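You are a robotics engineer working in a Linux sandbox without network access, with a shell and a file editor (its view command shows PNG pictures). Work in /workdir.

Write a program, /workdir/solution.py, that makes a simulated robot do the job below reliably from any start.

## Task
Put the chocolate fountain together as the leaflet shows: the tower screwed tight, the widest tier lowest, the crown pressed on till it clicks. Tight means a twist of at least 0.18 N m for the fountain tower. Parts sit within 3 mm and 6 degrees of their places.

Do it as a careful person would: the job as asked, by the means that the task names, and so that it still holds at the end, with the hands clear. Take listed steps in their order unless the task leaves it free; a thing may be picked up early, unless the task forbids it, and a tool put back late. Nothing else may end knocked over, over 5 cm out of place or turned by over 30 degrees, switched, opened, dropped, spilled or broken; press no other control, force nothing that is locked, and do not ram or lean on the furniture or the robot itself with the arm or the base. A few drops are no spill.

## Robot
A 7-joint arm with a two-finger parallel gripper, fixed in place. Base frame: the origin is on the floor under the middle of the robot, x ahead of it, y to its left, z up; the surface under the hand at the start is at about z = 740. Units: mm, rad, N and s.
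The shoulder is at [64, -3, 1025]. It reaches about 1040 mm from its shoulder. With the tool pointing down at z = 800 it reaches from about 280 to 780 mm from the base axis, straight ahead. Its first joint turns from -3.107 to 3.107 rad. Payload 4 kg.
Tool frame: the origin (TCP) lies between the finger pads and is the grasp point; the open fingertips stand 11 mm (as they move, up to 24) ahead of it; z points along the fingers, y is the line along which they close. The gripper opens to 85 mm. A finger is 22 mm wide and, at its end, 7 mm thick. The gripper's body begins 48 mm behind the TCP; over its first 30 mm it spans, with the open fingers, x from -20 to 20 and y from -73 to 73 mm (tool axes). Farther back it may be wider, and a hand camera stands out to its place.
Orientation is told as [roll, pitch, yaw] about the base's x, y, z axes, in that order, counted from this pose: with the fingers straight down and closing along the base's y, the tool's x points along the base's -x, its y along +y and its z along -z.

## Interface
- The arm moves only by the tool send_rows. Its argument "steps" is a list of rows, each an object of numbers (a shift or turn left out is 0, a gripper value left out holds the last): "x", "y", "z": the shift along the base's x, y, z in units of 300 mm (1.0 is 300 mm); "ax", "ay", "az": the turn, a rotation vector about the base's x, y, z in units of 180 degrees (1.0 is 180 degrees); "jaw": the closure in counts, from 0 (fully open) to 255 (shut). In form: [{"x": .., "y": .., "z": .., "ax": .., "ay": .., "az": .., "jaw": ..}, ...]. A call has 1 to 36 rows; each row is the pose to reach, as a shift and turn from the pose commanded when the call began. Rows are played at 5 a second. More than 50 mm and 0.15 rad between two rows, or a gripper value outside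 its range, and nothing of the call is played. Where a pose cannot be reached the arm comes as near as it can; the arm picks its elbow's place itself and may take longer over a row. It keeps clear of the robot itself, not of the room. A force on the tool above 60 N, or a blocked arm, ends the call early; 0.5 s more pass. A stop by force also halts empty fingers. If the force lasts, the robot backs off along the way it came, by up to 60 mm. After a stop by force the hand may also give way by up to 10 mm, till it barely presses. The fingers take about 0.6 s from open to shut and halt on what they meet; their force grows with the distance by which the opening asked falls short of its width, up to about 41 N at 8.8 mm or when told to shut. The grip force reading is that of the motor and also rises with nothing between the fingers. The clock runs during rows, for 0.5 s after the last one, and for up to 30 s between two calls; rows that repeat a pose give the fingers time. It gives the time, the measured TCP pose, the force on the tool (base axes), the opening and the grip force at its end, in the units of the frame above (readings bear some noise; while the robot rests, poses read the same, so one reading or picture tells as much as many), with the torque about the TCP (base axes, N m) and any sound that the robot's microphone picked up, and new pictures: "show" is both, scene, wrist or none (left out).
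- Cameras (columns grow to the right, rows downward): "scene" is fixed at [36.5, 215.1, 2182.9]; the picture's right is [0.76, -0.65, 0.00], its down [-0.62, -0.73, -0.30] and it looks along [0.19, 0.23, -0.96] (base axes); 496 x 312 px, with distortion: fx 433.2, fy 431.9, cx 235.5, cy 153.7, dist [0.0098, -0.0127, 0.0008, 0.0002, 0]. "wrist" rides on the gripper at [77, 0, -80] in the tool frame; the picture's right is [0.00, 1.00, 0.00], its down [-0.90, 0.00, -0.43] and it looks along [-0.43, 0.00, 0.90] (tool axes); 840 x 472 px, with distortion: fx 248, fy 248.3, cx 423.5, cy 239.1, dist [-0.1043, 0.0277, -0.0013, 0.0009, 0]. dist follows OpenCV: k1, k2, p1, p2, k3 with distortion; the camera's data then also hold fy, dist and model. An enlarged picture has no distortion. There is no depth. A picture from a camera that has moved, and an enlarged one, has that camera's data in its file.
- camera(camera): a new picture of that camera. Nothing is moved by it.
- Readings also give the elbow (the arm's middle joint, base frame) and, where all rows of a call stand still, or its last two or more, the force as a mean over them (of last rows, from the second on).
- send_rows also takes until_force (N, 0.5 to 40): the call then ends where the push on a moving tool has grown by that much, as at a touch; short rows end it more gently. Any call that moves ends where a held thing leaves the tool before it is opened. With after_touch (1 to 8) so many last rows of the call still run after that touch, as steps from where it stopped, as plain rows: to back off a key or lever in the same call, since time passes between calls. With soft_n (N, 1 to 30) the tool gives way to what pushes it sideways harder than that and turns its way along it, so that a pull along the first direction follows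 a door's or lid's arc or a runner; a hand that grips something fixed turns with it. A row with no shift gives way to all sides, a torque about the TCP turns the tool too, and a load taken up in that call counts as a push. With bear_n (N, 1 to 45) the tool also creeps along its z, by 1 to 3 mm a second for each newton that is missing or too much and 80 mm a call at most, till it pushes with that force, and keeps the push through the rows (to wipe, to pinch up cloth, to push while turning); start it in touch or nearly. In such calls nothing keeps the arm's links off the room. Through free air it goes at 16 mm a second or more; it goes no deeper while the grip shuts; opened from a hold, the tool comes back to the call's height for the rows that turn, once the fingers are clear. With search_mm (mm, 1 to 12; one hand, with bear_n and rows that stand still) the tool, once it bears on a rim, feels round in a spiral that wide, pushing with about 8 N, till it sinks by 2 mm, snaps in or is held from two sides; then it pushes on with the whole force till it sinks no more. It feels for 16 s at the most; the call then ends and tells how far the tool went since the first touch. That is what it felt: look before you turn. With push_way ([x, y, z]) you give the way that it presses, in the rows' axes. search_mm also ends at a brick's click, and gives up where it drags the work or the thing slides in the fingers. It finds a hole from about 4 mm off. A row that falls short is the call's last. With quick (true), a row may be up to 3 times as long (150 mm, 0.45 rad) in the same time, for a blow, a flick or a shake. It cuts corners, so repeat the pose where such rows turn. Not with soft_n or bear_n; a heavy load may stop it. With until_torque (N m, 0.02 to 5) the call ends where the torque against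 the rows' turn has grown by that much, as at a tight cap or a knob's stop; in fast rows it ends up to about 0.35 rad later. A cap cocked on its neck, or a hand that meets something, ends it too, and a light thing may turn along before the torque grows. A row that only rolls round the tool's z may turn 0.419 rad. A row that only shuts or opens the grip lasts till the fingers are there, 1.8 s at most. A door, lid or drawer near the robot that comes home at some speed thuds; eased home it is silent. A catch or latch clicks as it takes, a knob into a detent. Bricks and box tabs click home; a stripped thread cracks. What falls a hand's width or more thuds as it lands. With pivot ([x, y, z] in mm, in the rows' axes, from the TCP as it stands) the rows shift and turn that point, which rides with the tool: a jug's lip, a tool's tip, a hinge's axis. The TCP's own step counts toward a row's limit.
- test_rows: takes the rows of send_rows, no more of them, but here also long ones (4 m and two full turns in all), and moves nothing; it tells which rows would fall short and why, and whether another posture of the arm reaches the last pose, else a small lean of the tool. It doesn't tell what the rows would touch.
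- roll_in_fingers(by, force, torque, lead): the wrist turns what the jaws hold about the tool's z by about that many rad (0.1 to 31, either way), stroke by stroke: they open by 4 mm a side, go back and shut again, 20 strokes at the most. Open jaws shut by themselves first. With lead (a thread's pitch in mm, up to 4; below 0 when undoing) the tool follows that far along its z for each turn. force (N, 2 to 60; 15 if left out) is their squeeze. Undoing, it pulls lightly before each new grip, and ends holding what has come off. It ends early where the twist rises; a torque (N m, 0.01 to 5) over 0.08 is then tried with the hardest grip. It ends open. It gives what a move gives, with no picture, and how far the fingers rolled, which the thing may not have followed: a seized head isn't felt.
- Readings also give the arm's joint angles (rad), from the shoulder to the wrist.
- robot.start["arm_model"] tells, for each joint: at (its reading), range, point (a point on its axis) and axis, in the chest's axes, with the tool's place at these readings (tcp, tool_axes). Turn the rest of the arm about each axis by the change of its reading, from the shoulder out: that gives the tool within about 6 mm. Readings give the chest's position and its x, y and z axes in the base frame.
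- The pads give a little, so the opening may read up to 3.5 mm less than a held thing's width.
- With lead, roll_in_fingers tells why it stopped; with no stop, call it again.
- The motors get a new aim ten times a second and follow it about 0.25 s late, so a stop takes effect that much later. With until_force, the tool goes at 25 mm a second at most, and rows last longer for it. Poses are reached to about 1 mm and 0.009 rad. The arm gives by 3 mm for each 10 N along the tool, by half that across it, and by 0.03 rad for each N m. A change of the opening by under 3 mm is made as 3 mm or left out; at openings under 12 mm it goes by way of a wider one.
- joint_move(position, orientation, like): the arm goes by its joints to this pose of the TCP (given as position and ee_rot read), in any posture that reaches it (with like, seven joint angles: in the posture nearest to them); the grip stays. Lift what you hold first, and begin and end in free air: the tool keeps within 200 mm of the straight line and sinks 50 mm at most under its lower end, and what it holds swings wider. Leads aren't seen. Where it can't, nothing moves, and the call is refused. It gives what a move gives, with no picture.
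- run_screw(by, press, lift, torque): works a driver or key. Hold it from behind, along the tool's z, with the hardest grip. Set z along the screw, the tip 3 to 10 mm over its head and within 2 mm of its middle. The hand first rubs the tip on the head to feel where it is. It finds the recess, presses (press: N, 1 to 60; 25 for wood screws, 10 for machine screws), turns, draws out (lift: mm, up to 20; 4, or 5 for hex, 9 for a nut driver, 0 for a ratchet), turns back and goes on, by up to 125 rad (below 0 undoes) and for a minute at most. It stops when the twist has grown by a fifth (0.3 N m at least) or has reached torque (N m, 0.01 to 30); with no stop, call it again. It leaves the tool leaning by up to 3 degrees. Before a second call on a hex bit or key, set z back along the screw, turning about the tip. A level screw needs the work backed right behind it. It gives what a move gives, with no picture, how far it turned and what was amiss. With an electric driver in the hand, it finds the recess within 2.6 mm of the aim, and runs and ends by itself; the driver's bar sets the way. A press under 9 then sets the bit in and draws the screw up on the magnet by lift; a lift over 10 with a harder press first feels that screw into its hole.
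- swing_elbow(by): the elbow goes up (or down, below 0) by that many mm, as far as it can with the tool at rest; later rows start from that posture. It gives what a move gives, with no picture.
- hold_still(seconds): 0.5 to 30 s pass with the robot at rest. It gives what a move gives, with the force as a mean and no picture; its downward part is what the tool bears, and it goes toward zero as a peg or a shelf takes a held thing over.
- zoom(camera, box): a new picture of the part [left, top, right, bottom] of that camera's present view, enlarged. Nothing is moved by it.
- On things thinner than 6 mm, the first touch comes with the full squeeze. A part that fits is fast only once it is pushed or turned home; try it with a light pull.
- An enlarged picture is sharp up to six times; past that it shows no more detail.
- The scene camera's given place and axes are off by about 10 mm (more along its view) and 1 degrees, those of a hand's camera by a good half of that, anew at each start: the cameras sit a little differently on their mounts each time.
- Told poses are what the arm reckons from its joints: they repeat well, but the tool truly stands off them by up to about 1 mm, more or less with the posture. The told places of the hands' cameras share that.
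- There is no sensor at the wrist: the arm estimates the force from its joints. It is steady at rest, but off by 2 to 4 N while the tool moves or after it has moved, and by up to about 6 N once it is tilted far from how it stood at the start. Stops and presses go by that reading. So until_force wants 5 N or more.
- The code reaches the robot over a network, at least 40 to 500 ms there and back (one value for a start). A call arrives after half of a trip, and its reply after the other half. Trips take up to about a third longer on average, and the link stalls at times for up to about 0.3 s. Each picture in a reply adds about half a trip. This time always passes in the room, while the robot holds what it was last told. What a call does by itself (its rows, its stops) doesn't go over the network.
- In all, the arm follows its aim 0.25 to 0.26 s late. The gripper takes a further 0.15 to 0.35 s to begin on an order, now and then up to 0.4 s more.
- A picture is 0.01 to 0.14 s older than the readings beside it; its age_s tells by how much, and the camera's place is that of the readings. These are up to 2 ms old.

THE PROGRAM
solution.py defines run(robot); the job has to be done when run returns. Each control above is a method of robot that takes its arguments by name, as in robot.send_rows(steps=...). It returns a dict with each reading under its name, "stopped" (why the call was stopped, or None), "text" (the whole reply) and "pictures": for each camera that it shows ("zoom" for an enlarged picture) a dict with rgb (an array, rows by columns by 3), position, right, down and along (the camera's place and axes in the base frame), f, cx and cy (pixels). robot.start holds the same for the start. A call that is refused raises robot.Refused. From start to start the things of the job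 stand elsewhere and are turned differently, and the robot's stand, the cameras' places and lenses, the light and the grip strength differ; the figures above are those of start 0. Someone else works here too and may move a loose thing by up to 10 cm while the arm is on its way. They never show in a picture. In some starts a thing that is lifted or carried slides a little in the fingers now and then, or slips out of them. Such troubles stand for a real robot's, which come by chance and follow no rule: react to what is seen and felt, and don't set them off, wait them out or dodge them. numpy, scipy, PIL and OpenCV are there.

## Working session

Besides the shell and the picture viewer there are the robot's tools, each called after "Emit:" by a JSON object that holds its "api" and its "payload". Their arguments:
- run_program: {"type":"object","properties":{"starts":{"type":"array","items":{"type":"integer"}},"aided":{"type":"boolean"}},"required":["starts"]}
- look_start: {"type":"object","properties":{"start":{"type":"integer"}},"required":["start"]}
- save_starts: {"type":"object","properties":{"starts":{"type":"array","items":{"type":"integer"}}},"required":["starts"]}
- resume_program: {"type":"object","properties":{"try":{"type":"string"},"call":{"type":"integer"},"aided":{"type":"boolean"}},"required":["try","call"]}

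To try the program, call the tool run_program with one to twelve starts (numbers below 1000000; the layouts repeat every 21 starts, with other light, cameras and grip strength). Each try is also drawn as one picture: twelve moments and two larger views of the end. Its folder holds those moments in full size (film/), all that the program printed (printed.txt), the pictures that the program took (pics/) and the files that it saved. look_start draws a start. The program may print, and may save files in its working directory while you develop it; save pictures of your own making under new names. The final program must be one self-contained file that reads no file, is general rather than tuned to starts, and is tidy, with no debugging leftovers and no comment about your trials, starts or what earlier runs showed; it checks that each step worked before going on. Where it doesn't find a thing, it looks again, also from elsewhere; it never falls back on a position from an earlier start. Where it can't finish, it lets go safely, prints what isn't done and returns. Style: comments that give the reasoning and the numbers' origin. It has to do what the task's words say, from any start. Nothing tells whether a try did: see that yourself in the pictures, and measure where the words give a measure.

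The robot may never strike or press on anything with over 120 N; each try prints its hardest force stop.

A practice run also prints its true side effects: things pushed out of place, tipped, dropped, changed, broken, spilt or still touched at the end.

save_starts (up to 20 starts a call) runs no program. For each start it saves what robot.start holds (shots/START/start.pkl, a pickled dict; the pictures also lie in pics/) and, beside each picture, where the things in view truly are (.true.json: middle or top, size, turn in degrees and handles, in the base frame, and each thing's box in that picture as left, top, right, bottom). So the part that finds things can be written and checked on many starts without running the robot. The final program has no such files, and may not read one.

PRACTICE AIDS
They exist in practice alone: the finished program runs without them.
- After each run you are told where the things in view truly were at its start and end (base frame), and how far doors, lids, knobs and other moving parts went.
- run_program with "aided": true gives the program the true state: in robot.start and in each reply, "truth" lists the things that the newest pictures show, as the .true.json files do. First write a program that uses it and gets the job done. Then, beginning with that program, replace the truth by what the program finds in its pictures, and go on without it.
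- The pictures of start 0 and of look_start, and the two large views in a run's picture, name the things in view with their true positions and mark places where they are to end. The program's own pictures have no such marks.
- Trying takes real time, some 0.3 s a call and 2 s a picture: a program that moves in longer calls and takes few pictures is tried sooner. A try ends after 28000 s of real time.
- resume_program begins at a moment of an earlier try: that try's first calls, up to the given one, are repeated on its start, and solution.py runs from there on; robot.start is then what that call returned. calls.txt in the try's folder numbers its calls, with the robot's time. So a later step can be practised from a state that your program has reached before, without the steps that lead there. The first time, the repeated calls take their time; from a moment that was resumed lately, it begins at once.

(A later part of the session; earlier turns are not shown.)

```bash
cd /workdir && cat src/60_scout.py src/70_job.py | head -c 29000
```

```text
# --------------------------------------------------------------------------- looking around

# Views of the motor for the camera's calibration, far apart in direction, distance and place in
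# the picture: azimuth from straight out, tilt, distance, spot.  The last ones are spares.
CALIBRATION_VIEWS = [(0, 0.45, 420, (0, -0.3)), (-0.8, 0.8, 310, (0.45, -0.3)), (0.5, 0.75, 310, (-0.45, -0.2)),
                     (1.3, 0.15, 270, (0.3, 0)), (-1.4, 0.2, 270, (-0.3, -0.35)),
                     (-0.5, 0.1, 300, (0.4, 0.2)), (0.7, 0.3, 350, (-0.4, 0.1)), (-0.2, 0.7, 340, (0, 0.1))]
# Rounds of the survey, each looking from elsewhere: the camera's (u, v) over the board, the tool's
# tilt, and the (v from, v to) that the picture takes in.
SURVEY_ROUNDS = [[(200, -80, 0.35, -225, 225), (170, 0, 0.75, 20, 330), (-170, 0, 0.75, 20, 330), (-200, -80, 0.35, -225, 225)],
                 [(-290, 40, 0.4, -200, 200), (0, -140, 0.45, -225, 225), (290, 40, 0.4, -200, 200)],
                 [(90, 90, 0.4, -120, 300), (-90, 90, 0.4, -120, 300), (-320, -130, 0.4, -225, 150), (320, -130, 0.4, -225, 150)]]


class Scout:
    """Takes the camera round, and keeps the planner's picture of the table up to date."""

    def __init__(self, planner):
        self.planner, self.arm = planner, planner.arm
        self.overview = None        # the first view, from high over the table
        self.misses = []            # parts at places where they were expected, but not got hold of

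    def go_to_see(self, point, azimuth, tilt, distance, spot=(0, 0), held=None):
        """Puts the camera where it sees the point at that spot of its picture (in focal lengths),
        or as nearly so as the arm and the room allow.  Tells whether it got there."""
        changes = np.array(list(itertools.product((0, -0.2, 0.2, -0.4, 0.4), (0, -0.12, 0.12, 0.25), (0, -0.1, 0.1, 0.25))))
        R = np.array([leaning(azimuth + a, tilt + t) for a, t, _ in changes])
        rays = R @ unit(np.r_[spot, 1] @ CAMERA_AXES)
        p = point - distance * (1 + changes[:, 2:]) * rays - R @ CAMERA_AT
        return self.go_to_best(p, R, np.abs(changes) @ [2, 4, 5], held, 0.15)

    def go_to_best(self, p, R, cost, held, travel):
        planner = self.planner
        try:
            planner.go(planner.best([p], R, cost + planner.held_cost(p, R, held), [self.arm.gap],
                                    bend=planner.bend(held), travel=travel), held)
        except NoWay:
            log('no way to see', p[0])  # DEV
            return False
        return True

    def sight(self, body, others, held=None):
        """Close views of the body's top from two sides.  If it can, the hand doesn't turn for them:
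        the camera's errors are then the same as on a held part, and cancel."""
        arm, views = self.arm, []
        home, level, aside = arm.p, arm.R, unit(arm.R[:, 1] * [1, 1, 0])
        turned = np.array([leaning(a, tilt) for a in np.arange(12) * np.pi / 6 for tilt in (0.3, 0.8)])
        for side in (1, -1):
            shifts = np.array(list(itertools.product((20, 40, 70, 110), (0, -35, 35, -70, 70, -120, 120))))
            rays = turned @ unit(np.array([0.55 * side, -0.35, 1]) @ CAMERA_AXES)
            p = np.vstack([home + shifts @ [side * aside, np.cross(UP, aside)]]
                          + [body.top - distance * rays - turned @ CAMERA_AT for distance in (240, 340)])
            R = np.array([level] * len(shifts) + 2 * list(turned))
            counts = []
            for pose in zip(p, R):
                view = View.planned(*pose, arm.gap)
                view.held = held and held.moved(*pose)
                counts.append(np.sum(view.edges_of(body, others)[0][:, 2] > body.top[2] - 25))
            share = np.array(counts) / max(*counts, 1)
            cost = np.r_[np.linalg.norm(shifts, axis=1) / 80, np.repeat([3, 3.5], len(turned))] + 6 * (1 - share)
            if self.go_to_best(p, R, np.where(share > 0.4, cost, np.inf), held, 0.5):
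                log('  vantage', (arm.p - home) @ aside, (arm.p - home) @ np.cross(UP, aside), angle(arm.R[:, 2], level[:, 2]), max(counts))  # DEV
                skin = body.skin()
                views.append(arm.look(skin[skin[:, 2] > body.top[2] - 30], 12))
                views[-1].held = held and held.moved(arm.p, arm.R)
        if not views:
            raise Trouble('there is no place from which to see the %s' % body.shape.name)
        return views

    def get_bearings(self):
        """Finds the table and the motor, and calibrates the wrist camera on the motor."""
        arm, planner = self.arm, self.planner
        # The scene camera is aimed at the work; its picture is too coarse for more than that.
        scene = arm.robot.start['pictures']['scene']
        aim = scene['position'] + np.array(scene['along']) * (BOARD_Z - scene['position'][2]) / scene['along'][2]
        out = np.arctan2(*(aim - arm.shoulder)[1::-1])
        # The hand may start beside a wall, so it first comes in and up without turning.
        arm.line(arm.shoulder + 380 * heading(out) + 85 * UP, stride=40)
        for aside in (0, 0.15, -0.15, 0.3, -0.3):
            R = leaning(out + aside, 0.3)
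            planner.go(planner.best([(arm.shoulder + 420 * heading(out + aside) + 260 * UP - R @ CAMERA_AT)[None]], R[None]))
            arm.mount[:] = 0
            overview = arm.look()
            merit, table = find_table([overview], aim + 70 * heading(out), out + np.radians(np.arange(-150, -29)), 180)
            board = Slab(table.point(0, BOARD_HALF[1] + 30 - table.half[1]), table.yaw, BOARD_HALF)
            planner.bench = Bench(table, board, Slab(board.point(0, BOARD_HALF[1] + 15), table.yaw, table.half))
            seeds = list(Search([overview], planner.bench).seeds(MOTOR, [UP], 1))
            log('table', merit, table.middle, np.degrees(table.yaw), table.half, 'motor', seeds)  # DEV
            if merit < 0.04 or not seeds:
                continue
            motor, views = Body(MOTOR, np.r_[seeds[0][0][:2], BOARD_Z], UP), []
            for azimuth, *rest in CALIBRATION_VIEWS:
                if len(views) < 5 and self.go_to_see(motor.at(80), out + azimuth, *rest):
                    views.append(arm.look(motor.skin(30), 25))
            motor, misfit = calibrate(motor, views) if views else (motor, np.inf)
            log('calibrated', misfit, arm.mount[:3], np.degrees(arm.mount[3:]), motor.foot)  # DEV
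            if misfit < 5:       # standard deviations
                planner.built, self.overview = [motor], overview
                return
        raise Trouble('the motor is not to be seen')

    def sweep(self, places, held=None):
        board, views = self.planner.bench.board, []
        for u, v, tilt, near, far in places:
            point, eye = board.point(u, (near + far) / 2), board.point(u, v, BOARD_Z + 470)
            x, y, z = CAMERA_AXES @ ((point - eye) @ leaning(board.yaw + np.pi / 2, tilt))
            if self.go_to_see(point, board.yaw + np.pi / 2, tilt, np.linalg.norm(point - eye), (x / z, y / z), held):
                views.append(self.arm.look(board.point(*np.meshgrid([u - 270, u + 270], [near, far])).reshape(-1, 3), 0))
        return views

    def find_stack(self, views):
        """The motor, with all that is on it, may have been moved by up to 100 mm."""
        if not views:
            raise Trouble('there is no place from which to see the motor')
        built = self.planner.built
        widest = max(built, key=lambda body: body.shape.radius)
        others = [body for body in built if body is not widest]
        fits = [fit(slide(widest, view, 125, others)[1], views, slack=(10, 10, 1), lean=0.01) for view in views]
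        seen = max(fits, key=lambda f: f.marks)
        log('stack', seen.match, seen.marks, seen.body.foot - widest.foot)  # DEV
        if seen.marks < 0.35:
            raise Trouble('the motor is not to be seen')
        self.planner.shift_stack(seen.body.foot - widest.foot)

    def find_parts(self, views, wanted, least):
        """Brings the list of loose parts up to date, and gives those of the wanted shapes (a list
        with repeats) that are missing.  least: the merit that a new find must have."""
        planner = self.planner
        if not planner.surveyed:
            table, wide = planner.bench.table, views + [self.overview]
            table = find_table(wide, table.middle, table.yaw + np.radians(np.arange(-3, 3.1, 0.2)), 45)[1]
            board = find_board(views, table)
            planner.bench = Bench(table, board, find_leaflet(wide, table, board))
        self.find_stack(views)
        search = Search(views, planner.bench, planner.built + planner.bench.fixtures()[:2], self.misses)
        loose, missing = search.recall([body for body in planner.loose if not repeats(body, self.misses)]), []
        # What is easily told by colour or size goes first and is then out of the way.
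        for shape in [BOWL, RING, CROWN] + TIERS + [AUGER, TOWER, SLEEVE]:
            number = wanted.count(shape) - sum(body.shape is shape for body in loose)
            if number > 0:
                axes = [UP] + (FALLEN.get(shape, []) if planner.surveyed or shape is TOWER else [])
                found = search.find(shape, axes, number, least)
                for seen in found: log('  found', show(seen.body), seen.merit)  # DEV
                loose += [seen.body for seen in found]
                missing += [shape] * (number - len(found))
        planner.loose, planner.surveyed = loose, True
        log('missing', [shape.name for shape in missing])  # DEV
        dbg('survey', views, search.known)  # DEV
        return missing


# --------------------------------------------------------------------------------- the job

# height: of the part's foot over the motor's; guide: what it is threaded onto or into;
# tilts: the grips that leave room for the hand there (degrees between fingers and axis).
Step = namedtuple('Step', 'shape height guide tilts')
TOWER_FOOT, THREAD, PITCH = 94.5, 9.5, 3.0      # screwed home, the tower stands on the ring
ABOVE, BESIDE = (0, 15, -15, 30, -30, 45, 60), (60, 68, 76)
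ANY_TILT = ABOVE + (-45, 75)
STEPS = [Step(BOWL, 85.0, MOTOR, None), Step(RING, 88.5, MOTOR, ABOVE),
         Step(TOWER, TOWER_FOOT + THREAD, MOTOR, (60, 75, 90, 45, 105, 0)), Step(AUGER, 108.0, TOWER, ABOVE + (75, 90))]
for k, tier in enumerate(TIERS):     # a collar and a sleeve take up 40 mm of the tower between them
    if k:
        STEPS.append(Step(SLEEVE, TOWER_FOOT + 18 + 40 * k, TOWER, BESIDE))
    STEPS.append(Step(tier, TOWER_FOOT + 58 + 40 * k - tier.height, TOWER, BESIDE + ((45, 30, 15, 0) if k == 3 else ())))
STEPS.append(Step(CROWN, TOWER_FOOT + 181, TOWER, ABOVE))
TURNING_GRIP = Grip(Body(TOWER, UP * (TOWER.height - 12), -UP), 33.6, 0)      # from above, along the tower

TOUCH = 7.0       # N; the force reading is off by up to 4 N while the arm moves
TIGHT = 0.3       # N m; well over the 0.18 asked for, and under the 0.45 at which the motor turns along
SEATED = 3.5      # mm; a part that has caught on something stands higher than this
SETBACKS = 8      # for one part, before the job is given up


class Job:
    def __init__(self, robot):
        self.arm = Arm(robot)
        self.planner = Planner(self.arm)
        self.scout = Scout(self.planner)
        self.steps = list(STEPS)
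        self.grip = None            # how the present part lies in the fingers
        self.way_out = None         # the free pose from which the hand went in among things

    def seat(self, step):
        """Where the part is to sit, and from how far above that it is lowered."""
        motor = self.planner.built[0]
        seat = Body(step.shape, motor.at(step.height), UP)
        return seat, max(body.top[2] for body in self.planner.built) + 22 - seat.foot[2]

    # ---- picking up

    def free_spots(self, shape, but=None):
        """The few places on the board where the part would stand with the most room round it, each
        with the height to lower it from.  The auger stands only in its cup."""
        planner, board = self.planner, self.planner.bench.board
        if shape is AUGER:
            return [(Body(AUGER, board.point(*FIXTURES[HOLDER]), UP), HOLDER.height + 20)]
        places = board.point(*np.meshgrid(np.arange(-300, 301, 30), np.arange(-120, 121, 30))).reshape(-1, 3)
        places = places[board.beyond(places).max(1) < -shape.radius - 10]
        room = np.min([np.linalg.norm((places - body.at(h))[:, :2], axis=1) - body.shape.radius
                       for body in planner.things(but) for h in np.linspace(0, body.shape.height, 5)], 0)
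        # The arm is freest some 600 mm from its shoulder.
        out = np.linalg.norm((places - self.arm.shoulder)[:, :2], axis=1)
        merit = np.where(room > shape.radius + 10, np.minimum(room, shape.radius + 70) - 0.1 * np.abs(out - 600), -np.inf)
        spots = []
        while len(spots) < 3 and np.isfinite(merit.max()):
            spots.append((Body(shape, places[merit.argmax()], UP), 50.0))
            merit[np.linalg.norm(places - spots[-1][0].foot, axis=1) < 100] = -np.inf
        return spots

    def fetch(self, step):
        """Picks up the part (of the sleeves, the handiest).  Where no grip serves both its place and
        its seat, it is first stood on a free spot."""
        planner, shape, (seat, rise) = self.planner, step.shape, self.seat(step)
        bodies = planner.perched or [body for body in planner.loose if body.shape is shape]
        if not bodies:
            raise Trouble('the %s is not to be seen' % shape.name)
        # High enough to come off the stack if it has caught there, or out of the auger's cup.
        lift = rise - (bodies[0].foot - seat.foot)[2] if planner.perched else 60 if shape.height > 100 else 35
        if planner.perched and shape is TOWER:
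            self.unscrew(bodies[0])
            return self.lift(30)
        for direct in (True, False):
            grips = list(wall_grips() if shape is BOWL else round_grips(shape, step.tilts if direct else ANY_TILT))
            choices = []
            for body in bodies:
                cost, choice = planner.choose_grip(body, grips, [(seat, rise)] if direct else self.free_spots(shape, body))
                choices.append((cost + 5 * repeats(body, self.scout.misses), choice, body))
            cost, choice, body = min(choices, key=lambda c: c[0])
            if choice is not None:
                break
        else:
            self.scout.misses += bodies
            raise Trouble('there is no room to grip the %s' % shape.name)
        log('grip', shape.name, direct, cost, 'tilt', np.degrees(np.arctan2(choice[0].held.axis[0], -choice[0].held.axis[2])), choice[0].held.foot, 'open', choice[1])  # DEV
        self.take(body, *choice)
        self.lift(max(lift, 25))
        if not direct:
            self.set_down()

    def take(self, body, grip, opening, plan):
        """Looks at the part twice on the way in, and shuts the fingers on it."""
        arm, planner, misses = self.arm, self.planner, self.scout.misses
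        # A poor match may be a moved part or a false find; if it is found there again, it is only poorly lit.
        least = 0.4 if repeats(body, misses) else 0.55
        misses.append(body)
        arm.set_gap(opening)
        planner.go(plan)
        self.way_out = arm.p, arm.R
        seen, views, others = body, [], planner.things(body)
        for distance in (22, 0):
            views.append(arm.look(seen.skin(), 14))
            result = best_fit(seen, views, others, slack=(4, 4, 2), lean=0.05)
            log('  seen', show(result.body), 'moved', result.body.middle - seen.middle, result.match, result.marks, result.shown)  # DEV
            dbg('take', views[-1:], [result.body], others)  # DEV
            seen = result.body
            if result.match < least:
                raise Trouble('the %s is no longer where it was' % body.shape.name)
            R = turn_onto(body.axis, seen.axis) @ plan.R
            p = seen.foot - R @ grip.held.foot
            if not self.feel_toward(p + distance * way_in(R), R, 10 if distance else 3, 3):
                raise Trouble('the fingers met something on their way to the %s' % body.shape.name)
        arm.set_gap(0)
        log('  gap', arm.gap, arm.reply['grip_force'], arm.reply['wrist_force'])  # DEV
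        self.grip = grip._replace(held=seen.seen_from(arm.p, arm.R))
        planner.loose, planner.perched = [other for other in planner.loose if other is not body], []
        self.check_held()
        misses.pop()

    def feel_toward(self, p, R, stride, within):
        """Goes toward the pose till something is felt, and tells whether it came that near.  The
        force estimate jumps where a joint changes its direction, so a touch counts if it is felt twice."""
        arm, last = self.arm, np.inf
        while True:
            stopped = arm.line(p, R, stride=stride, until_force=TOUCH)
            left = np.linalg.norm(arm.p - p)
            if stopped: log('  touch', arm.reply['stopped'][:40], arm.p - p, arm.reply['wrist_force'], arm.reply['torque'])  # DEV
            if not stopped or left < within:
                return True
            if left > last - 2 or 'force' not in arm.reply['stopped']:
                return False
            last, stride = left, min(stride, 2)

    def lift(self, height):
        self.arm.line(self.arm.p + UP * height, stride=12)
        self.check_held()
        self.way_out = None

    def holds(self):
        """The pads give, so the opening reads up to 3.5 mm short."""
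        return self.grip is not None and max(self.grip.width - 6, 1.5) < self.arm.gap < self.grip.width + 4

    def check_held(self):
        if not self.holds():
            raise Trouble('the %s is not in the fingers' % self.grip.held.shape.name)

    def measure_held(self, least=0.3):
        """The part settles, and may slide or swivel between the pads, but it stays midway between
        them.  Gives how far its foot has strayed since it was last measured."""
        arm, built = self.arm, self.planner.built
        self.check_held()
        view = arm.look(self.grip.held.moved(arm.p, arm.R).skin(), 12)
        body = self.grip.held.moved(arm.p, arm.R)
        seen = best_fit(body, [view], built, slack=(3, 2, 3), lean=(0.03, 0.08, 0.03), axes=arm.R)
        if seen.match < 0.6:
            wider = best_fit(body, [view], built, slack=(9, 2, 9), lean=(0.05, 0.3, 0.05), axes=arm.R, tries=40)
            log('  wider', seen.match, wider.match)  # DEV
            seen = wider if wider.match > seen.match + 0.08 else seen
        held = seen.body.seen_from(arm.p, arm.R)
        log('  held', held.foot - self.grip.held.foot, np.degrees(np.cross(self.grip.held.axis, held.axis)), 'y', held.middle[1], held.axis[1], seen.match, seen.marks)  # DEV
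        dbg('held', [view], [seen.body], self.planner.built)  # DEV
        if seen.match < least:
            raise Trouble('the %s lies askew in the fingers' % body.shape.name)
        self.grip = self.grip._replace(held=held)
        return np.linalg.norm(seen.body.foot - body.foot)

    # ---- putting on

    def pose_for(self, seat):
        """The pose nearest to the present one at which the held part would sit there."""
        R = turn_onto(self.arm.R @ self.grip.held.axis, seat.axis) @ self.arm.R
        return seat.foot - R @ self.grip.held.foot, R

    def carry_to(self, seats, shorts=(3,), least=0.3):
        """Takes the part to rise mm over the handiest of the seats (body, rise), and gives that one.
        shorts: how far above its seat the hand may meet something, the lesser preferred."""
        planner = self.planner
        if not seats:
            raise NoWay('there is no free place on the board')
        self.measure_held(least)
        for _ in range(3):
            plans = [(planner.plan_place(*seat, self.grip, self.arm.q, short), seat, short) for seat in seats for short in shorts]
            plan, seat, _ = min(plans, key=lambda p: p[0].cost + p[2])
            planner.go(plan, self.grip.held)
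            if self.measure_held(least) < 5:
                break
        return seat

    def lower(self, p, R, height):
        """Down to the pose and on till something is felt; slowly where the part meets its guide
        and its seat, as a stop takes a quarter of a second."""
        for above, stride, within in ((max(height - 38, 14), 2, 0), (14, 5, 0), (-6, 1.5, 6 + SEATED)):
            if self.arm.p[2] - p[2] > above + 2 and not self.feel_toward(p + above * UP, R, stride, within):
                break
        log('  down', (self.arm.reply['stopped'] or 'NO TOUCH')[:30], self.arm.p - p)  # DEV

    def let_go(self):
        """Opens and draws back; gives the part as it was left."""
        arm = self.arm
        body = self.grip.held.moved(arm.p, arm.R)
        arm.set_gap(min(self.grip.width + 14, 85))
        arm.line(arm.p - 45 * arm.R[:, 2], stride=12)
        self.grip = self.way_out = None
        return body

    def set_down(self):
        """Stands the held part on a free spot of the board, even if it is not well seen in the fingers."""
        spot, rise = self.carry_to(self.free_spots(self.grip.held.shape), shorts=(3, 15), least=0)
        p, R = self.pose_for(spot)
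        self.way_out = p + rise * UP, R
        self.lower(p, R, rise)
        self.check_held()
        body = self.let_go()
        self.planner.loose.append(self.planner.bench.rest(body.shape, body.middle, UP))

    def sight_guide(self, step):
        """Measures where the stud or the tower stands, and comes back."""
        arm, planner = self.arm, self.planner
        guide = next(body for body in planner.built if body.shape is step.guide)
        rest = [body for body in planner.built if body is not guide]
        home = Plan(0, arm.p, arm.R, arm.q)
        views = self.scout.sight(guide, rest, self.grip.held)
        seen = best_fit(guide, views, rest, slack=(3, 3, 1.5), lean=0.005)
        log('  guide', seen.body.top - guide.top, seen.match, seen.marks)  # DEV
        dbg('guide', views, [seen.body], rest)  # DEV
        if seen.match < 0.35:
            raise Trouble('the motor is no longer where it was')
        planner.shift_stack(seen.body.top - guide.top)
        planner.go(home, self.grip.held)

    def put_on(self, step):
        """Threads the held part onto its guide.  It is let go only once it is felt to touch at its
        seat's height; if it catches higher up, it is lifted, measured anew and then felt in."""
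        arm = self.arm
        self.carry_to([self.seat(step)])
        self.sight_guide(step)
        seat, rise = self.seat(step)
        # The ring is snug on the stud and wedges if it is pushed; let go, it slides down by itself.
        play = 13 if step.shape is RING else SEATED
        arm.heard = ''
        for attempt in range(3):
            self.measure_held()
            p, R = self.pose_for(seat)
            self.way_out = p + rise * UP, R
            arm.line(p + (rise - 8) * UP, R, stride=4)
            truth(self, step.shape)  # DEV
            self.lower(p, R, rise)
            if attempt and arm.p[2] - p[2] > play and self.holds():
                arm.rows([(arm.p, arm.R)] * 5, bear_n=9, search_mm=4, push_way=[0, 0, -1])
                log('  search', arm.reply['stopped'], arm.p - p)  # DEV
                self.lower(np.r_[arm.p[:2], p[2]], arm.R, arm.p[2] - p[2])
            self.measure_held()
            off = self.grip.held.moved(arm.p, arm.R).foot - seat.foot
            log('  part off', off, 'tilt', np.degrees(angle(arm.R @ self.grip.held.axis, UP)))  # DEV
            if -SEATED - 1 < off[2] < play and np.hypot(*off[:2]) < 5:
                if step.shape is CROWN:
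                    self.press_home()
                self.planner.perched = [self.let_go()]
                return
            truth(self, step.shape)  # DEV
            arm.line(self.way_out[0] * UP + arm.p * (1 - UP), stride=5)
        raise Trouble('the %s does not go down to its seat' % step.shape.name)

    def press_home(self):
        """Each further mm adds 3 N.  The crown clicks under 10 N, and slides in the fingers from 25."""
        arm = self.arm
        for _ in range(7):
            if 'snap' in arm.heard or 'click' in arm.heard:
                return
            arm.rows([(arm.p - 1.2 * UP, arm.R)] * 3)
            log('  press', arm.reply['wrist_force'], arm.heard)  # DEV
        raise Trouble('the crown does not click')

    def screw_home(self, tower):
        """The tower stands on its thread's start; it is taken anew from above and turned till it is tight."""
        arm, tight = self.arm, False
        self.take(tower, TURNING_GRIP, 60, self.planner.plan_pick(tower, TURNING_GRIP, 60))
        for _ in range(5):          # the thread takes some 20 rad
            arm.note(arm.robot.roll_in_fingers(by=10, force=25, torque=TIGHT, lead=PITCH))
            log('  rolled', arm.reply['fingers rolled'], arm.reply['stopped'], arm.p)  # DEV
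            tight = 'torque' in (arm.reply['stopped'] or '')
            if tight:
                break
        self.planner.perched = [self.let_go()]
        if not tight:
            raise Trouble('the tower does not get tight')

    def unscrew(self, tower):
        """A tower that has jammed on its thread is turned back till it comes off in the fingers."""
        arm = self.arm
        self.take(tower, TURNING_GRIP, 60, self.planner.plan_pick(tower, TURNING_GRIP, 60))
        for _ in range(4):
            arm.note(arm.robot.roll_in_fingers(by=-10, force=25, torque=0.42, lead=-PITCH))
            log('  unrolled', arm.reply['fingers rolled'], arm.reply['stopped'], arm.p, arm.gap)  # DEV
            if self.holds():
                return arm.set_gap(0)
        self.planner.perched = [self.let_go()]
        raise Trouble('the tower does not come off its thread')

    def find_on_stack(self, step, views, least):
        """Looks for the part on the stack's axis, at its seat or caught higher up, and notes it as perched."""
        planner, (seat, rise) = self.planner, self.seat(step)
        seen = best_fit(seat, views, planner.built, slack=(1.5, 1.5, 5), lean=0.03, tries=8)
        if seen.match < least:
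            fits = [fit(seat._replace(foot=seat.foot + h * UP), views, planner.built, (3, 3, 3), 0.08)
                    for h in np.arange(-THREAD, rise - 15, 4)]
            # The collars and the tower's own rims match a sleeve at many heights, so this asks for more.
            seen, least = max(fits, key=lambda f: f.merit), 0.72 if step.shape is SLEEVE else 0.55
        log('  on stack', seen.body.foot - seat.foot, np.degrees(angle(seen.body.axis, UP)), seen.match, seen.marks, seen.shown)  # DEV
        dbg('check', views, [seen.body], planner.built)  # DEV
        truth(self, step.shape)  # DEV
        planner.perched = [seen.body] if seen.match >= least else []
        return bool(planner.perched)

    def confirm(self, step):
        """Ticks off the perched part if it sits as it should; the tower is screwed home first."""
        planner, seat = self.planner, self.seat(step)[0]
        if step.shape is TOWER and planner.perched[0].foot[2] < seat.foot[2] + SEATED:
            self.screw_home(planner.perched[0])
            seat = seat._replace(foot=seat.foot - THREAD * UP)
            if not self.find_on_stack(step._replace(height=TOWER_FOOT), self.scout.sight(seat, planner.built), 0.5):
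                raise Trouble('the tower is not to be seen on the motor')
        if abs(planner.perched[0].foot[2] - seat.foot[2]) < SEATED and (step.shape is not CROWN or 'snap' in self.arm.heard):
            planner.perched = []
            planner.built.append(seat)
            self.steps.pop(0)

    # ---- the whole

    def advance(self):
        step = self.steps[0]
        if self.grip is None:
            self.fetch(step)
        if self.grip is not None:
            self.put_on(step)
            if self.find_on_stack(step, [self.arm.look(self.seat(step)[0].skin(), 14)], 0.45):
                self.confirm(step)
            if self.steps and self.steps[0] is step:
                self.planner.perched = self.planner.perched or [self.seat(step)[0]]
                raise Trouble('the %s is not seen to sit right' % step.shape.name)

    def back_off(self):
        """Out from among things by the way that the hand came, with the fingers open unless they hold.
        A part that has left them is taken to stand right below, till it is found again."""
        arm, planner = self.arm, self.planner
        if self.grip is not None and not self.holds():
            lost, seat = self.grip.held.moved(arm.p, arm.R), self.seat(self.steps[0])[0]
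            if np.hypot(*(lost.foot - seat.foot)[:2]) < 30:
                planner.perched = [seat]
            else:
                planner.loose.append(planner.bench.rest(lost.shape, lost.middle, lost.axis))
                self.scout.misses.append(plann
```

```bash
cd /workdir && cat src/60_scout.py src/70_job.py | tail -c +29001; cat my/devtail.py; cat my/build.py my/res.py my/st.py my/dev.py
```

```text
er.loose[-1])
            arm.set_gap(min(max(self.grip.width, arm.gap) + 14, 85))
            self.grip = None
        pose, self.way_out = self.way_out, None
        if pose is not None:
            arm.line(*pose, stride=6, until_force=20)

    def take_stock(self, setbacks):
        """At the start and after a setback nothing is taken for granted: the stack and the parts
        are looked for, from further places and with less doubt while any is missing."""
        planner, scout, step = self.planner, self.scout, self.steps[0]
        if not planner.built:
            scout.get_bearings()
        if self.grip is not None:
            scout.find_stack(scout.sweep(SURVEY_ROUNDS[0], self.grip.held))
            if setbacks > 1:
                self.set_down()
            return
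        self.arm.set_gap(85)
        views, wanted = [], [later.shape for later in self.steps]
        for places, least in zip(SURVEY_ROUNDS, (0.45, 0.42, 0.37)):
            views += scout.sweep(places)
            missing = scout.find_parts(views, wanted, least)
            if places is SURVEY_ROUNDS[0]:
                if step.shape not in missing:
                    planner.perched = []
                elif self.find_on_stack(step, scout.sight(self.seat(step)[0], planner.built), 0.72):
                    missing.remove(step.shape)
                    wanted.remove(step.shape)
            if not missing:
                break
        if planner.perched:
            self.confirm(step)

    def run(self, sure=False):
        setbacks, left = 0, len(self.steps)
        while self.steps and setbacks < SETBACKS:
            try:
                checkpoint(self, self.steps[0].shape.name, sure)  # DEV
                if not sure:
                    self.back_off()
                    self.take_stock(setbacks)
                    sure = True
                else:
                    self.advance()
            except (Trouble, self.arm.robot.Refused) as trouble:
                print('Setback: %s.' % trouble)
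                truth(self, None)  # DEV
                setbacks, sure = setbacks + 1, False
            if len(self.steps) < left:
                setbacks, left = 0, len(self.steps)
        self.finish()

    def finish(self):
        """Leaves nothing in the fingers and the hand clear, and tells what is not done."""
        for _ in range(3):
            try:
                self.back_off()
                if self.planner.surveyed:
                    self.scout.sweep(SURVEY_ROUNDS[0][:1], self.grip and self.grip.held)
                if self.grip is None:
                    break
                self.set_down()
            except (Trouble, self.arm.robot.Refused) as trouble:
                print('Could not draw back: %s.' % trouble)
        checkpoint(self, 'end', True)  # DEV
        print('Not done: ' + ', '.join(step.shape.name for step in self.steps) if self.steps else 'The fountain is together.')


def run(robot):
    Job(robot).run()

# ---- development helpers
np.set_printoptions(precision=2,suppress=True,linewidth=170)
import time as _time
_T0=_time.time(); _N=[0]
import builtins as _b
_LOG=open('log.txt','a')
def print(*a,**k):
    _b.print(*a,file=_LOG,flush=True)
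    if str(a[0]).startswith(('Setback','Not done','The fountain','Could not')): _b.print(*a)
def log(*a): print(*[np.round(x,2) if isinstance(x,(float,np.floating,np.ndarray)) else x for x in a])
def show(b): return '%s foot %s tilt %.1f az %.0f'%(b.shape.name,b.foot.round(1),np.degrees(angle(b.axis,UP)),np.degrees(np.arctan2(b.axis[1],b.axis[0])))
def dbg(name,views,bodies,others=()):
    import pickle,os
    os.makedirs('dbg',exist_ok=True)
    _N[0]+=1
    for k,view in enumerate(views):
        im=view.rgb.copy()
        for b in bodies:
            _,uv,_,_=view.edges_of(b,[o for o in list(bodies)+list(others) if o is not b],96)
            for q in uv: cv2.circle(im,tuple(np.round(q*16).astype(int)),12,(0,255,0),-1,cv2.LINE_AA,4)
        cv2.imwrite('dbg/%03d_%s%d.jpg'%(_N[0],name,k),im[...,::-1])
    pk=lambda b:None if b is None else (b.shape.name,b.foot,b.axis)
    pickle.dump(dict(views=[dict(pic=dict(rgb=cv2.imencode('.png',v.rgb)[1],position=v.told_eye,right=v.told_axes[0],down=v.told_axes[1],along=v.told_axes[2],f=v.f,cx=v.centre[0],cy=v.centre[1]),tool=v.tool,gap=v.gap,mount=v.mount.copy(),held=pk(v.held)) for v in views],bodies=[pk(b) for b in bodies],others=[pk(b) for b in others]),open('dbg/%03d_%s.pkl'%(_N[0],name),'wb'))
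    print('    [dbg %03d %s]'%(_N[0],name))
def truth(job,shape):
    if 'truth' not in job.arm.robot.start: return
    T=job.arm.robot.camera(camera='wrist').get('truth',[])
    for t in T:
        if shape is None or shape.name in t['name'] and (shape.name!='wide tier' or t['name']=='wide tier') or 'motor' in t['name']: print('  TRUTH',t['name'],t['centre'],t['foot_top_z'],'tilt',t['tilt'],'yaw',t['yaw'])
def sound(arm): return [l for l in arm.reply['text'].splitlines() if any(w in l for w in ('sound','heard','click','thud'))]
import pickle as _pk
class Counter:
    def __init__(s,robot,n=0): s._r=robot; s.n=n; s.start=robot.start; s.Refused=robot.Refused
    def __getattr__(s,k):
        f=getattr(s._r,k)
        def g(**kw):
            s.n+=1; return f(**kw)
        return g
def _names():
    d={k:v for k,v in globals().items() if isinstance(v,(type,Shape)) and k not in('tier','Rotation')}
    d.update({'T%d'%i:t for i,t in enumerate(TIERS)}); return d
def checkpoint(job,name,sure=True):
    job._sure=sure
    ids={id(v):k for k,v in _names().items()}
    class P(_pk.Pickler):
        def persistent_id(s,o): return 'ROBOT' if isinstance(o,Counter) else ids.get(id(o))
    n=job.arm.robot.n
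    with open('state_%03d.pkl'%n,'wb') as f: P(f).dump(job)
    print('== checkpoint',n,name,'t=%.0f'%job.arm.reply.get('clock',0),'real %.0f'%(_time.time()-_T0))
def restore(robot,path):
    N=_names(); N['ROBOT']=Counter(robot,int(path[-7:-4]))
    class U(_pk.Unpickler):
        def persistent_load(s,k): return N[k]
    return U(open(path,'rb')).load()
_run=run
def run(robot): _run(Counter(robot))
import glob,sys
s=''.join(open(f).read() for f in sorted(glob.glob('/workdir/src/*.py')))
if 'final' in sys.argv: s=''.join(l for l in s.splitlines(True) if '# DEV' not in l)
else:
    s+=open('/workdir/my/devtail.py').read()
    for a in sys.argv[1:]: s+='\n'+open(a).read()
compile(s,'solution.py','exec'); open('/workdir/solution.py','w').write(s); print(len(s.splitlines()),'lines')
def run(robot):
    job=restore(robot,open('/workdir/my/resume.txt').read().strip())
    job.run(job._sure)
# offline: sources + restore of a saved state
exec(open('/workdir/my/dev.py').read())
import pickle as _pk
class Dummy:
    start={}; Refused=type('Refused',(Exception,),{}); n=0
def _names():
    d={k:v for k,v in globals().items() if isinstance(v,(type,Shape)) and k not in('tier','Rotation')}
    d.update({'T%d'%i:t for i,t in enumerate(TIERS)}); return d
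def state(path):
    N=_names(); N['ROBOT']=Dummy()
    class U(_pk.Unpickler):
        def persistent_load(s,k): return N[k]
    return U(open('/workdir/runs/'+path,'rb')).load()
def truth(*a): pass
def checkpoint(*a): pass
# development helpers: loads the sources and draws overlays
import glob,pickle,sys,os,time
for _f in sorted(glob.glob('/workdir/src/*.py')): exec(compile(open(_f).read(),_f,'exec'))
np.set_printoptions(precision=2,suppress=True,linewidth=170)
def draw(view,bodies,others=(),crop=None,col=(0,255,0),im=None):
    im=view.rgb.copy() if im is None else im
    for b in bodies:
        _,uv,_,_=view.edges_of(b,[o for o in list(bodies)+list(others) if o is not b],96)
        for q in uv: cv2.circle(im,tuple(np.round(q*16).astype(int)),10,col,-1,cv2.LINE_AA,4)
    return im
def sheet(ims,cols,name='my/m.png',sc=1):
    ims=[cv2.resize(i,None,fx=sc,fy=sc,interpolation=cv2.INTER_AREA) if sc!=1 else i for i in ims]
    H=max(i.shape[0] for i in ims);W=max(i.shape[1] for i in ims)
    ims=[cv2.copyMakeBorder(i,0,H-i.shape[0],0,W-i.shape[1],0) for i in ims]
    while len(ims)%cols: ims.append(np.zeros_like(ims[0]))
    cv2.imwrite('/workdir/'+name,np.vstack([np.hstack(ims[i:i+cols]) for i in range(0,len(ims),cols)])[...,::-1])
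def label(im,t): im=np.ascontiguousarray(im); cv2.putText(im,t,(4,18),0,.6,(255,255,0),2); return im
def show(b): return '%s foot %s tilt %.1f az %.0f'%(b.shape.name,b.foot.round(1),np.degrees(angle(b.axis,UP)),np.degrees(np.arctan2(b.axis[1],b.axis[0])))
def edge_stats(body,views,others=(),reach=2):
    out={}
    for v in views:
        P,uv,n,lab=v.edges_of(body,others,96)
        if len(uv)<3: continue
        off,st=v.find_steps(uv,n,max(3,int(reach*v.scale(body.middle))))
        d=P-body.foot; rad=unit(d-np.outer(d@body.axis,body.axis))
        G=np.c_[((v.pixel(P+.1*rad)-uv)*n).sum(1),((v.pixel(P+.1*body.axis)-uv)*n).sum(1)]*10
        for l in set(lab): out.setdefault(l,[]).append(np.c_[G,off,st][lab==l])
    for l in sorted(out):
        A=np.vstack(out[l]); x=np.zeros(2)
        for _ in range(20):
            r=A[:,2]-A[:,:2]@x; w=np.minimum(A[:,3],.2)/(1+(r/1.0)**2); x=np.linalg.solve(A[:,:2].T@(A[:,:2]*w[:,None])+1e-2*np.eye(2),A[:,:2].T@(w*A[:,2]))
        print('   edge',l,body.shape.section[l%100],'-> ',body.shape.section[l%100]+x,'n',len(A),'inl %.2f'%np.mean((abs(r)<1.2)&(A[:,3]>.03)),'str %.2f'%np.median(A[:,3]))
SHAPES={'fountain motor':MOTOR,'fountain bowl':BOWL,'sealing ring':RING,'spiral auger':AUGER,'spacer sleeve':SLEEVE,'fountain tower':TOWER,'fountain crown':CROWN,**{t.name:t for t in TIERS}}
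MOUNT0=np.array([8.1,4.45,-5.3,*np.radians([-.11,.28,.1])])
def view_of(z,gap=85,mount=MOUNT0):
    R=np.c_[z['right'],z['down'],z['along']]@CAMERA_AXES; R=Rotation.from_matrix(R).as_matrix()
    return View(z,(np.array(z['position'])-R@CAMERA_AT,R),gap,mount)
def log(*a): print(*[np.round(x,2) if isinstance(x,(float,np.floating,np.ndarray)) else x for x in a])
BY={k.name:k for k in list(SHAPES.values())+list(FIXTURES)}
def load_dbg(f):
    D=pickle.load(open(f,'rb')); B=lambda t:None if t is None else Body(BY[t[0]],t[1],t[2]); V=[]
    for v in D['views']:
        pic=dict(v['pic']); pic['rgb']=cv2.imdecode(pic['rgb'],1); V.append(View(pic,v['tool'],v['gap'],v['mount'])); V[-1].held=B(v['held'])
    return V,[B(t) for t in D['bodies']],[B(t) for t in D['others']]
def dbg(*a): pass
```

```bash
cd /workdir && cat src/20_vision.py
```

```text
# ------------------------------------------------------------------- pictures and fitting

class View:
    """An enlarged picture (these have no distortion).  For the wrist camera it also holds the
    tool's pose and the error of the camera's mount: a shift and a turn in the tool's axes."""

    def __init__(self, picture, tool=None, gap=85.0, mount=None):
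        self.rgb, self.tool, self.gap = picture['rgb'], tool, gap
        self.told_eye = np.array(picture['position'], float)
        self.told_axes = Rotation.from_matrix([picture[k] for k in ('right', 'down', 'along')]).as_matrix()
        self.f, self.centre = picture['f'], np.array([picture['cx'], picture['cy']])
        self.mount = np.zeros(6) if mount is None else mount
        # Logarithms make an edge count alike in light and in shade.
        self.log = cv2.GaussianBlur(np.log(self.rgb.astype(np.float32) + 24), (0, 0), 1.0)
        self.edge_cache = {}
        self.held = None       # a part in the fingers, which hides others

    @classmethod
    def planned(cls, p, R, gap):
        """A blank view, at a third of the size, that tells what the camera would see from a pose."""
        right, down, along = CAMERA_AXES @ R.T
        return cls(dict(rgb=np.zeros((148, 280, 3)), position=p + R @ CAMERA_AT, right=right, down=down, along=along,
                        f=83.0, cx=140.0, cy=74.0), (p, R), gap)

    @property
    def eye(self):
        return self.told_eye if self.tool is None else self.told_eye + self.tool[1] @ self.mount[:3]

    @property
    def axes(self):
        return self.told_axes if self.tool is None else self.told_axes @ turn(self.tool[1] @ self.mount[3:]).T

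    def pixel(self, points):
        c = (points - self.eye) @ self.axes.T
        return self.centre + self.f * c[..., :2] / np.maximum(c[..., 2:], 1.0)

    def ray(self, pixel):
        xy = (np.asarray(pixel, float) - self.centre) / self.f
        return unit(np.concatenate([xy, np.ones_like(xy[..., :1])], -1) @ self.axes)

    def on_level(self, pixel, z):
        ray = self.ray(pixel)
        return self.eye + ray * (z - self.eye[2]) / np.minimum(ray[..., 2:], -0.05)

    def scale(self, point):
        """Pixels per mm at that point."""
        return self.f / max((point - self.eye) @ self.axes[2], 30.0)

    def shows(self, points, border=4):
        """Which points are inside the picture and not behind the fingers."""
        uv = self.pixel(points)
        seen = ((uv > border) & (uv < np.array(self.rgb.shape[1::-1]) - 1 - border)).all(-1)
        seen &= (points - self.eye) @ self.axes[2] > 20
        if self.tool is not None:
            p, R = self.tool
            eye, d = (self.eye - p) @ R, (points - self.eye) @ R
            boxes = finger_boxes(self.gap) + np.array([[-1.5], [1.5]])
            t = (boxes - eye)[None] / np.where(np.abs(d) < 1e-9, 1e-9, d)[:, None, None]
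            near, far = t.min(2).max(-1), t.max(2).min(-1)
            seen &= ~((near < far) & (near < 1) & (far > 0)).any(1)
        return seen

    def edges_of(self, body, others=(), count=48):
        """The body's edges in this picture: points, pixels, normals and edge labels."""
        points, tangents, labels = body.outline(self.eye, count)
        seen = self.shows(points)
        for other in [*others, self.held]:
            if other is not None and seen.any():
                seen[seen] = ~other.hides(points[seen], self.eye)
        points, tangents = points[seen], tangents[seen]
        uv = self.pixel(points)
        t = unit(self.pixel(points + 0.1 * tangents) - uv)
        return points, uv, t[:, ::-1] * [-1, 1], labels[seen]

    def find_steps(self, uv, normals, reach):
        """Offset and strength of the best colour step along each normal, within reach pixels."""
        s = np.arange(-reach - 1, reach + 2)
        line = uv[:, None] + normals[:, None] * s[:, None]
        aside = normals[:, None, ::-1] * [-1, 1]
        colour = sum(cv2.remap(self.log, (line + k * aside).astype(np.float32), None, cv2.INTER_LINEAR,
                               borderMode=cv2.BORDER_REPLICATE) for k in (-2, 0, 2)) / 3
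        step = np.linalg.norm(colour[:, 2:] - colour[:, :-2], axis=2)
        a, b, c = step[:, :-2], step[:, 1:-1], step[:, 2:]
        merit = np.sqrt(b) * ((b >= a) & (b >= c)) * np.exp(-0.5 * (s[2:-2] / (0.6 * reach)) ** 2)
        i, j = np.arange(len(uv)), merit.argmax(1)
        a, b, c = a[i, j], b[i, j], c[i, j]
        offset = s[2:-2][j] + np.clip(0.5 * (a - c) / np.minimum(a - 2 * b + c, -1e-6), -1, 1)
        return offset, np.where(merit[i, j] > 0, b, 0)

    def edge_maps(self, shrink):
        """For eight directions: how much more the colour changes across than along."""
        if shrink not in self.edge_cache:
            small = cv2.resize(self.log, None, fx=1 / shrink, fy=1 / shrink, interpolation=cv2.INTER_AREA)
            gx, gy = cv2.Sobel(small, -1, 1, 0) / 4, cv2.Sobel(small, -1, 0, 1) / 4
            rise = [np.linalg.norm(gx * np.cos(t) + gy * np.sin(t), axis=2) for t in np.arange(8) * np.pi / 8]
            maps = [np.maximum(rise[k] - rise[(k + 4) % 8], 0) for k in range(8)]
            self.edge_cache[shrink] = np.array([cv2.GaussianBlur(m / (m + 0.15), (0, 0), 0.7) for m in maps],
                                               np.float32)
        return self.edge_cache[shrink]


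def slide(body, view, reach, others=(), level=True):
    """Shifts the body by up to reach mm to where its edges match the picture best; it keeps its
    height if level, else its distance.  Gives the match (0..1) and the shifted body."""
    scale = view.scale(body.middle)
    shrink = int(np.clip(round(scale * max(0.8, body.shape.size / 70)), 1, 8))
    maps = view.edge_maps(shrink)
    _, uv, normals, _ = view.edges_of(body, others)
    if len(uv) < 12:
        return 0.0, body
    n = int(reach * scale / shrink) + 1
    bins = np.round(np.arctan2(normals[:, 1], normals[:, 0]) * 8 / np.pi).astype(int) % 8
    total = np.zeros((2 * n + 1, 2 * n + 1), np.float32)
    for (x, y), k in zip(np.round((uv + 0.5) / shrink - 0.5).astype(int), bins):
        x0, y0 = max(x - n, 0), max(y - n, 0)
        patch = maps[k, y0:y + n + 1, x0:x + n + 1]
        total[y0 - y + n:y0 - y + n + patch.shape[0], x0 - x + n:x0 - x + n + patch.shape[1]] += patch
    y, x = np.unravel_index(total.argmax(), total.shape)
    pixel = view.pixel(body.middle) + shrink * np.array([x - n, y - n])
    middle = (view.on_level(pixel, body.middle[2]) if level
              else view.eye + view.ray(pixel) * np.linalg.norm(body.middle - view.eye))
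    return float(total.max()) / len(uv), body._replace(foot=body.foot + middle - body.middle)


POSE_JITTER, AIM_JITTER = 0.4, 0.002     # mm and rad; poses are told to about 1 mm at worst


class Fit(namedtuple('Fit', 'body match marks shown weight')):
    """match: the share of the edges in view that was found; marks: that of the marks alone; shown: the
    share of the outline that the best view shows; weight: the inverse covariance of place and lean."""

    @property
    def merit(self):
        """How sure it is that this very part is there: a few edges, or those that it shares with
        its like, may match by chance."""
        return min(self.match, (self.match + 2 * self.marks) / 3) * min(2 * self.shown, 1)


def fit(start, views, others=(), slack=(30.0, 30.0, 30.0), lean=0.5, axes=np.eye(3), guess=None):
    """Draws the body's edges onto those in the views by Gauss-Newton steps.  It may leave its
    place by about slack (mm, along the columns of axes) and its axis by about lean (rad)."""
    body = guess or start
    prior = np.zeros((6, 6))
    prior[:3, :3] = axes @ np.diag(1 / np.square(slack)) @ axes.T
    prior[3:, 3:] = axes @ np.diag(np.ones(3) / np.square(lean)) @ axes.T
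    jitter = [np.zeros(2) for _ in views]      # pixels: the arm's told pose is a little off in each view
    for within in (3.0, 3.0, 1.8, 1.8, 1.2, 1.0, 0.8, 0.8, 0.8):      # mm
        weight, pull, found, follow = np.zeros((6, 6)), np.zeros(6), {}, {}
        for k, view in enumerate(views):
            points, uv, normals, labels = view.edges_of(body, others, 72)
            if len(uv) < 8:
                continue
            scale = view.scale(body.middle)
            pixels = max(int(within * scale), 2) + 1
            offset, strength = view.find_steps(uv + jitter[k], normals, pixels)
            c = (points - view.eye) @ view.axes.T
            grad = view.f / c[:, 2:] * np.c_[normals, -(normals * c[:, :2]).sum(1) / c[:, 2]] @ view.axes
            J = np.c_[grad, np.cross(points - body.middle, grad)]
            # An edge point is good to about a pixel, and neighbours share their errors.
            w = 0.3 * strength / (strength + 0.1) / (1 + (offset / (0.3 * pixels)) ** 2) / max(1, scale / 4) ** 2
            weight += J.T @ (J * w[:, None])
            pull += J.T @ (w * offset)
            if len(views) > 1:
                stiff = 1 / ((POSE_JITTER * scale) ** 2 + (AIM_JITTER * view.f) ** 2)
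                mixed = J.T @ (normals * w[:, None])
                give = np.linalg.inv(normals.T @ (normals * w[:, None]) + stiff * np.eye(2))
                own = normals.T @ (w * offset) - stiff * jitter[k]
                weight -= mixed @ give @ mixed.T
                pull -= mixed @ give @ own
                follow[k] = give @ own, give @ mixed.T
            tolerance = max(1.0, 0.4 * scale)
            found[view] = np.clip(strength / 0.06 - 0.3, 0, 1) * np.exp(-0.5 * (offset / tolerance) ** 2), labels
        if not found:
            return Fit(start, 0.0, 0.0, 0.0, weight)
        drift = np.r_[body.middle - start.middle, np.cross(start.axis, body.axis)]
        spin = np.r_[0, 0, 0, body.axis]                        # turning about the axis shows nothing
        step = np.linalg.solve(weight + prior + 1e9 * np.outer(spin, spin), pull - prior @ drift)
        for k, (own, shared) in follow.items():
            jitter[k] += own - shared @ step
        axis = turn(step[3:]) @ body.axis
        body = Body(body.shape, body.middle + step[:3] - axis * body.shape.height / 2, axis)
    view = max(found, key=lambda v: len(found[v][0]))
    shown = len(found[view][0]) / len(body.outline(view.eye, 72)[0])
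    found, labels = np.hstack(list(found.values()))
    marks = np.isin(labels, body.shape.marks)
    return Fit(body, found.mean(), found[marks].mean() if marks.sum() > 3 else found.mean(), shown, weight)


def best_fit(start, views, others, slack, lean, axes=np.eye(3), tries=16):
    """Gleams on steel and edges that run side by side can catch a fit; so it is begun from several
    poses, drawn round the expected one and round the best so far."""
    draw = np.random.default_rng(0).standard_normal

    def merit(seen):
        drift = np.r_[(seen.body.middle - start.middle) @ axes / slack, np.cross(start.axis, seen.body.axis) @ axes / lean]
        return seen.match - 0.01 * drift @ drift

    best = fit(start, views, others, slack, lean, axes)
    for k in range(tries):
        if best.match > 0.9:
            break
        base, spread = (best.body, 0.5) if k % 2 else (start, min(k / 4, 1))
        axis = turn(spread * axes @ (draw(3) * lean)) @ base.axis
        guess = Body(base.shape, base.middle + spread * axes @ (draw(3) * slack) - axis * base.shape.height / 2, axis)
        guess = slide(guess, views[k // 2 % len(views)], 2 * max(slack), others, level=False)[1]
        best = max(best, fit(start, views, others, slack, lean, axes, guess), key=merit)
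    return best


def calibrate(motor, views):
    """Finds the error of the wrist camera's mount from views of the motor out of several
    directions: with the right mount they all put it at one place on the board.  Sets the mount,
    which the views share, and gives the motor and by how much the views still disagree."""
    mount, misfit = views[0].mount, np.inf
    for reach in (25, 8, 2):
        sightings = []
        for view in views:
            tries = [slide(motor._replace(foot=motor.foot + d * view.axes[2]), view, reach, level=False)
                     for d in np.linspace(-reach, reach, 9)]
            seen = fit(max(tries, key=lambda t: t[0])[1], [view], lean=0.01)
            if seen.match > 0.5:
                spread = np.linalg.inv(seen.weight[:3, :3] + 1e-3 * np.eye(3)) + 0.3 ** 2 * np.eye(3)
                sightings.append((view, view.axes @ (seen.body.middle - view.eye),
                                  np.linalg.cholesky(np.linalg.inv(view.axes @ spread @ view.axes.T)).T))
        if len(sightings) < (2 if reach > 2 else 4):
            return motor, np.inf

        def errors(x):
            mount[:] = x[:6]
            middle = np.r_[x[6:], motor.middle[2]]
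            return np.concatenate([w @ (view.axes @ (middle - view.eye) - c) for view, c, w in sightings]
                                  + [x[:3] / 8, x[3:6] / 0.012])       # the told errors of the mount

        x = least_squares(errors, np.r_[mount, motor.foot[:2]], x_scale=[1, 1, 1, .003, .003, .003, 1, 1]).x
        misfit = np.abs(errors(x)[:-6]).max()
        motor = motor._replace(foot=np.r_[x[6:], motor.foot[2]])
    return motor, misfit
```

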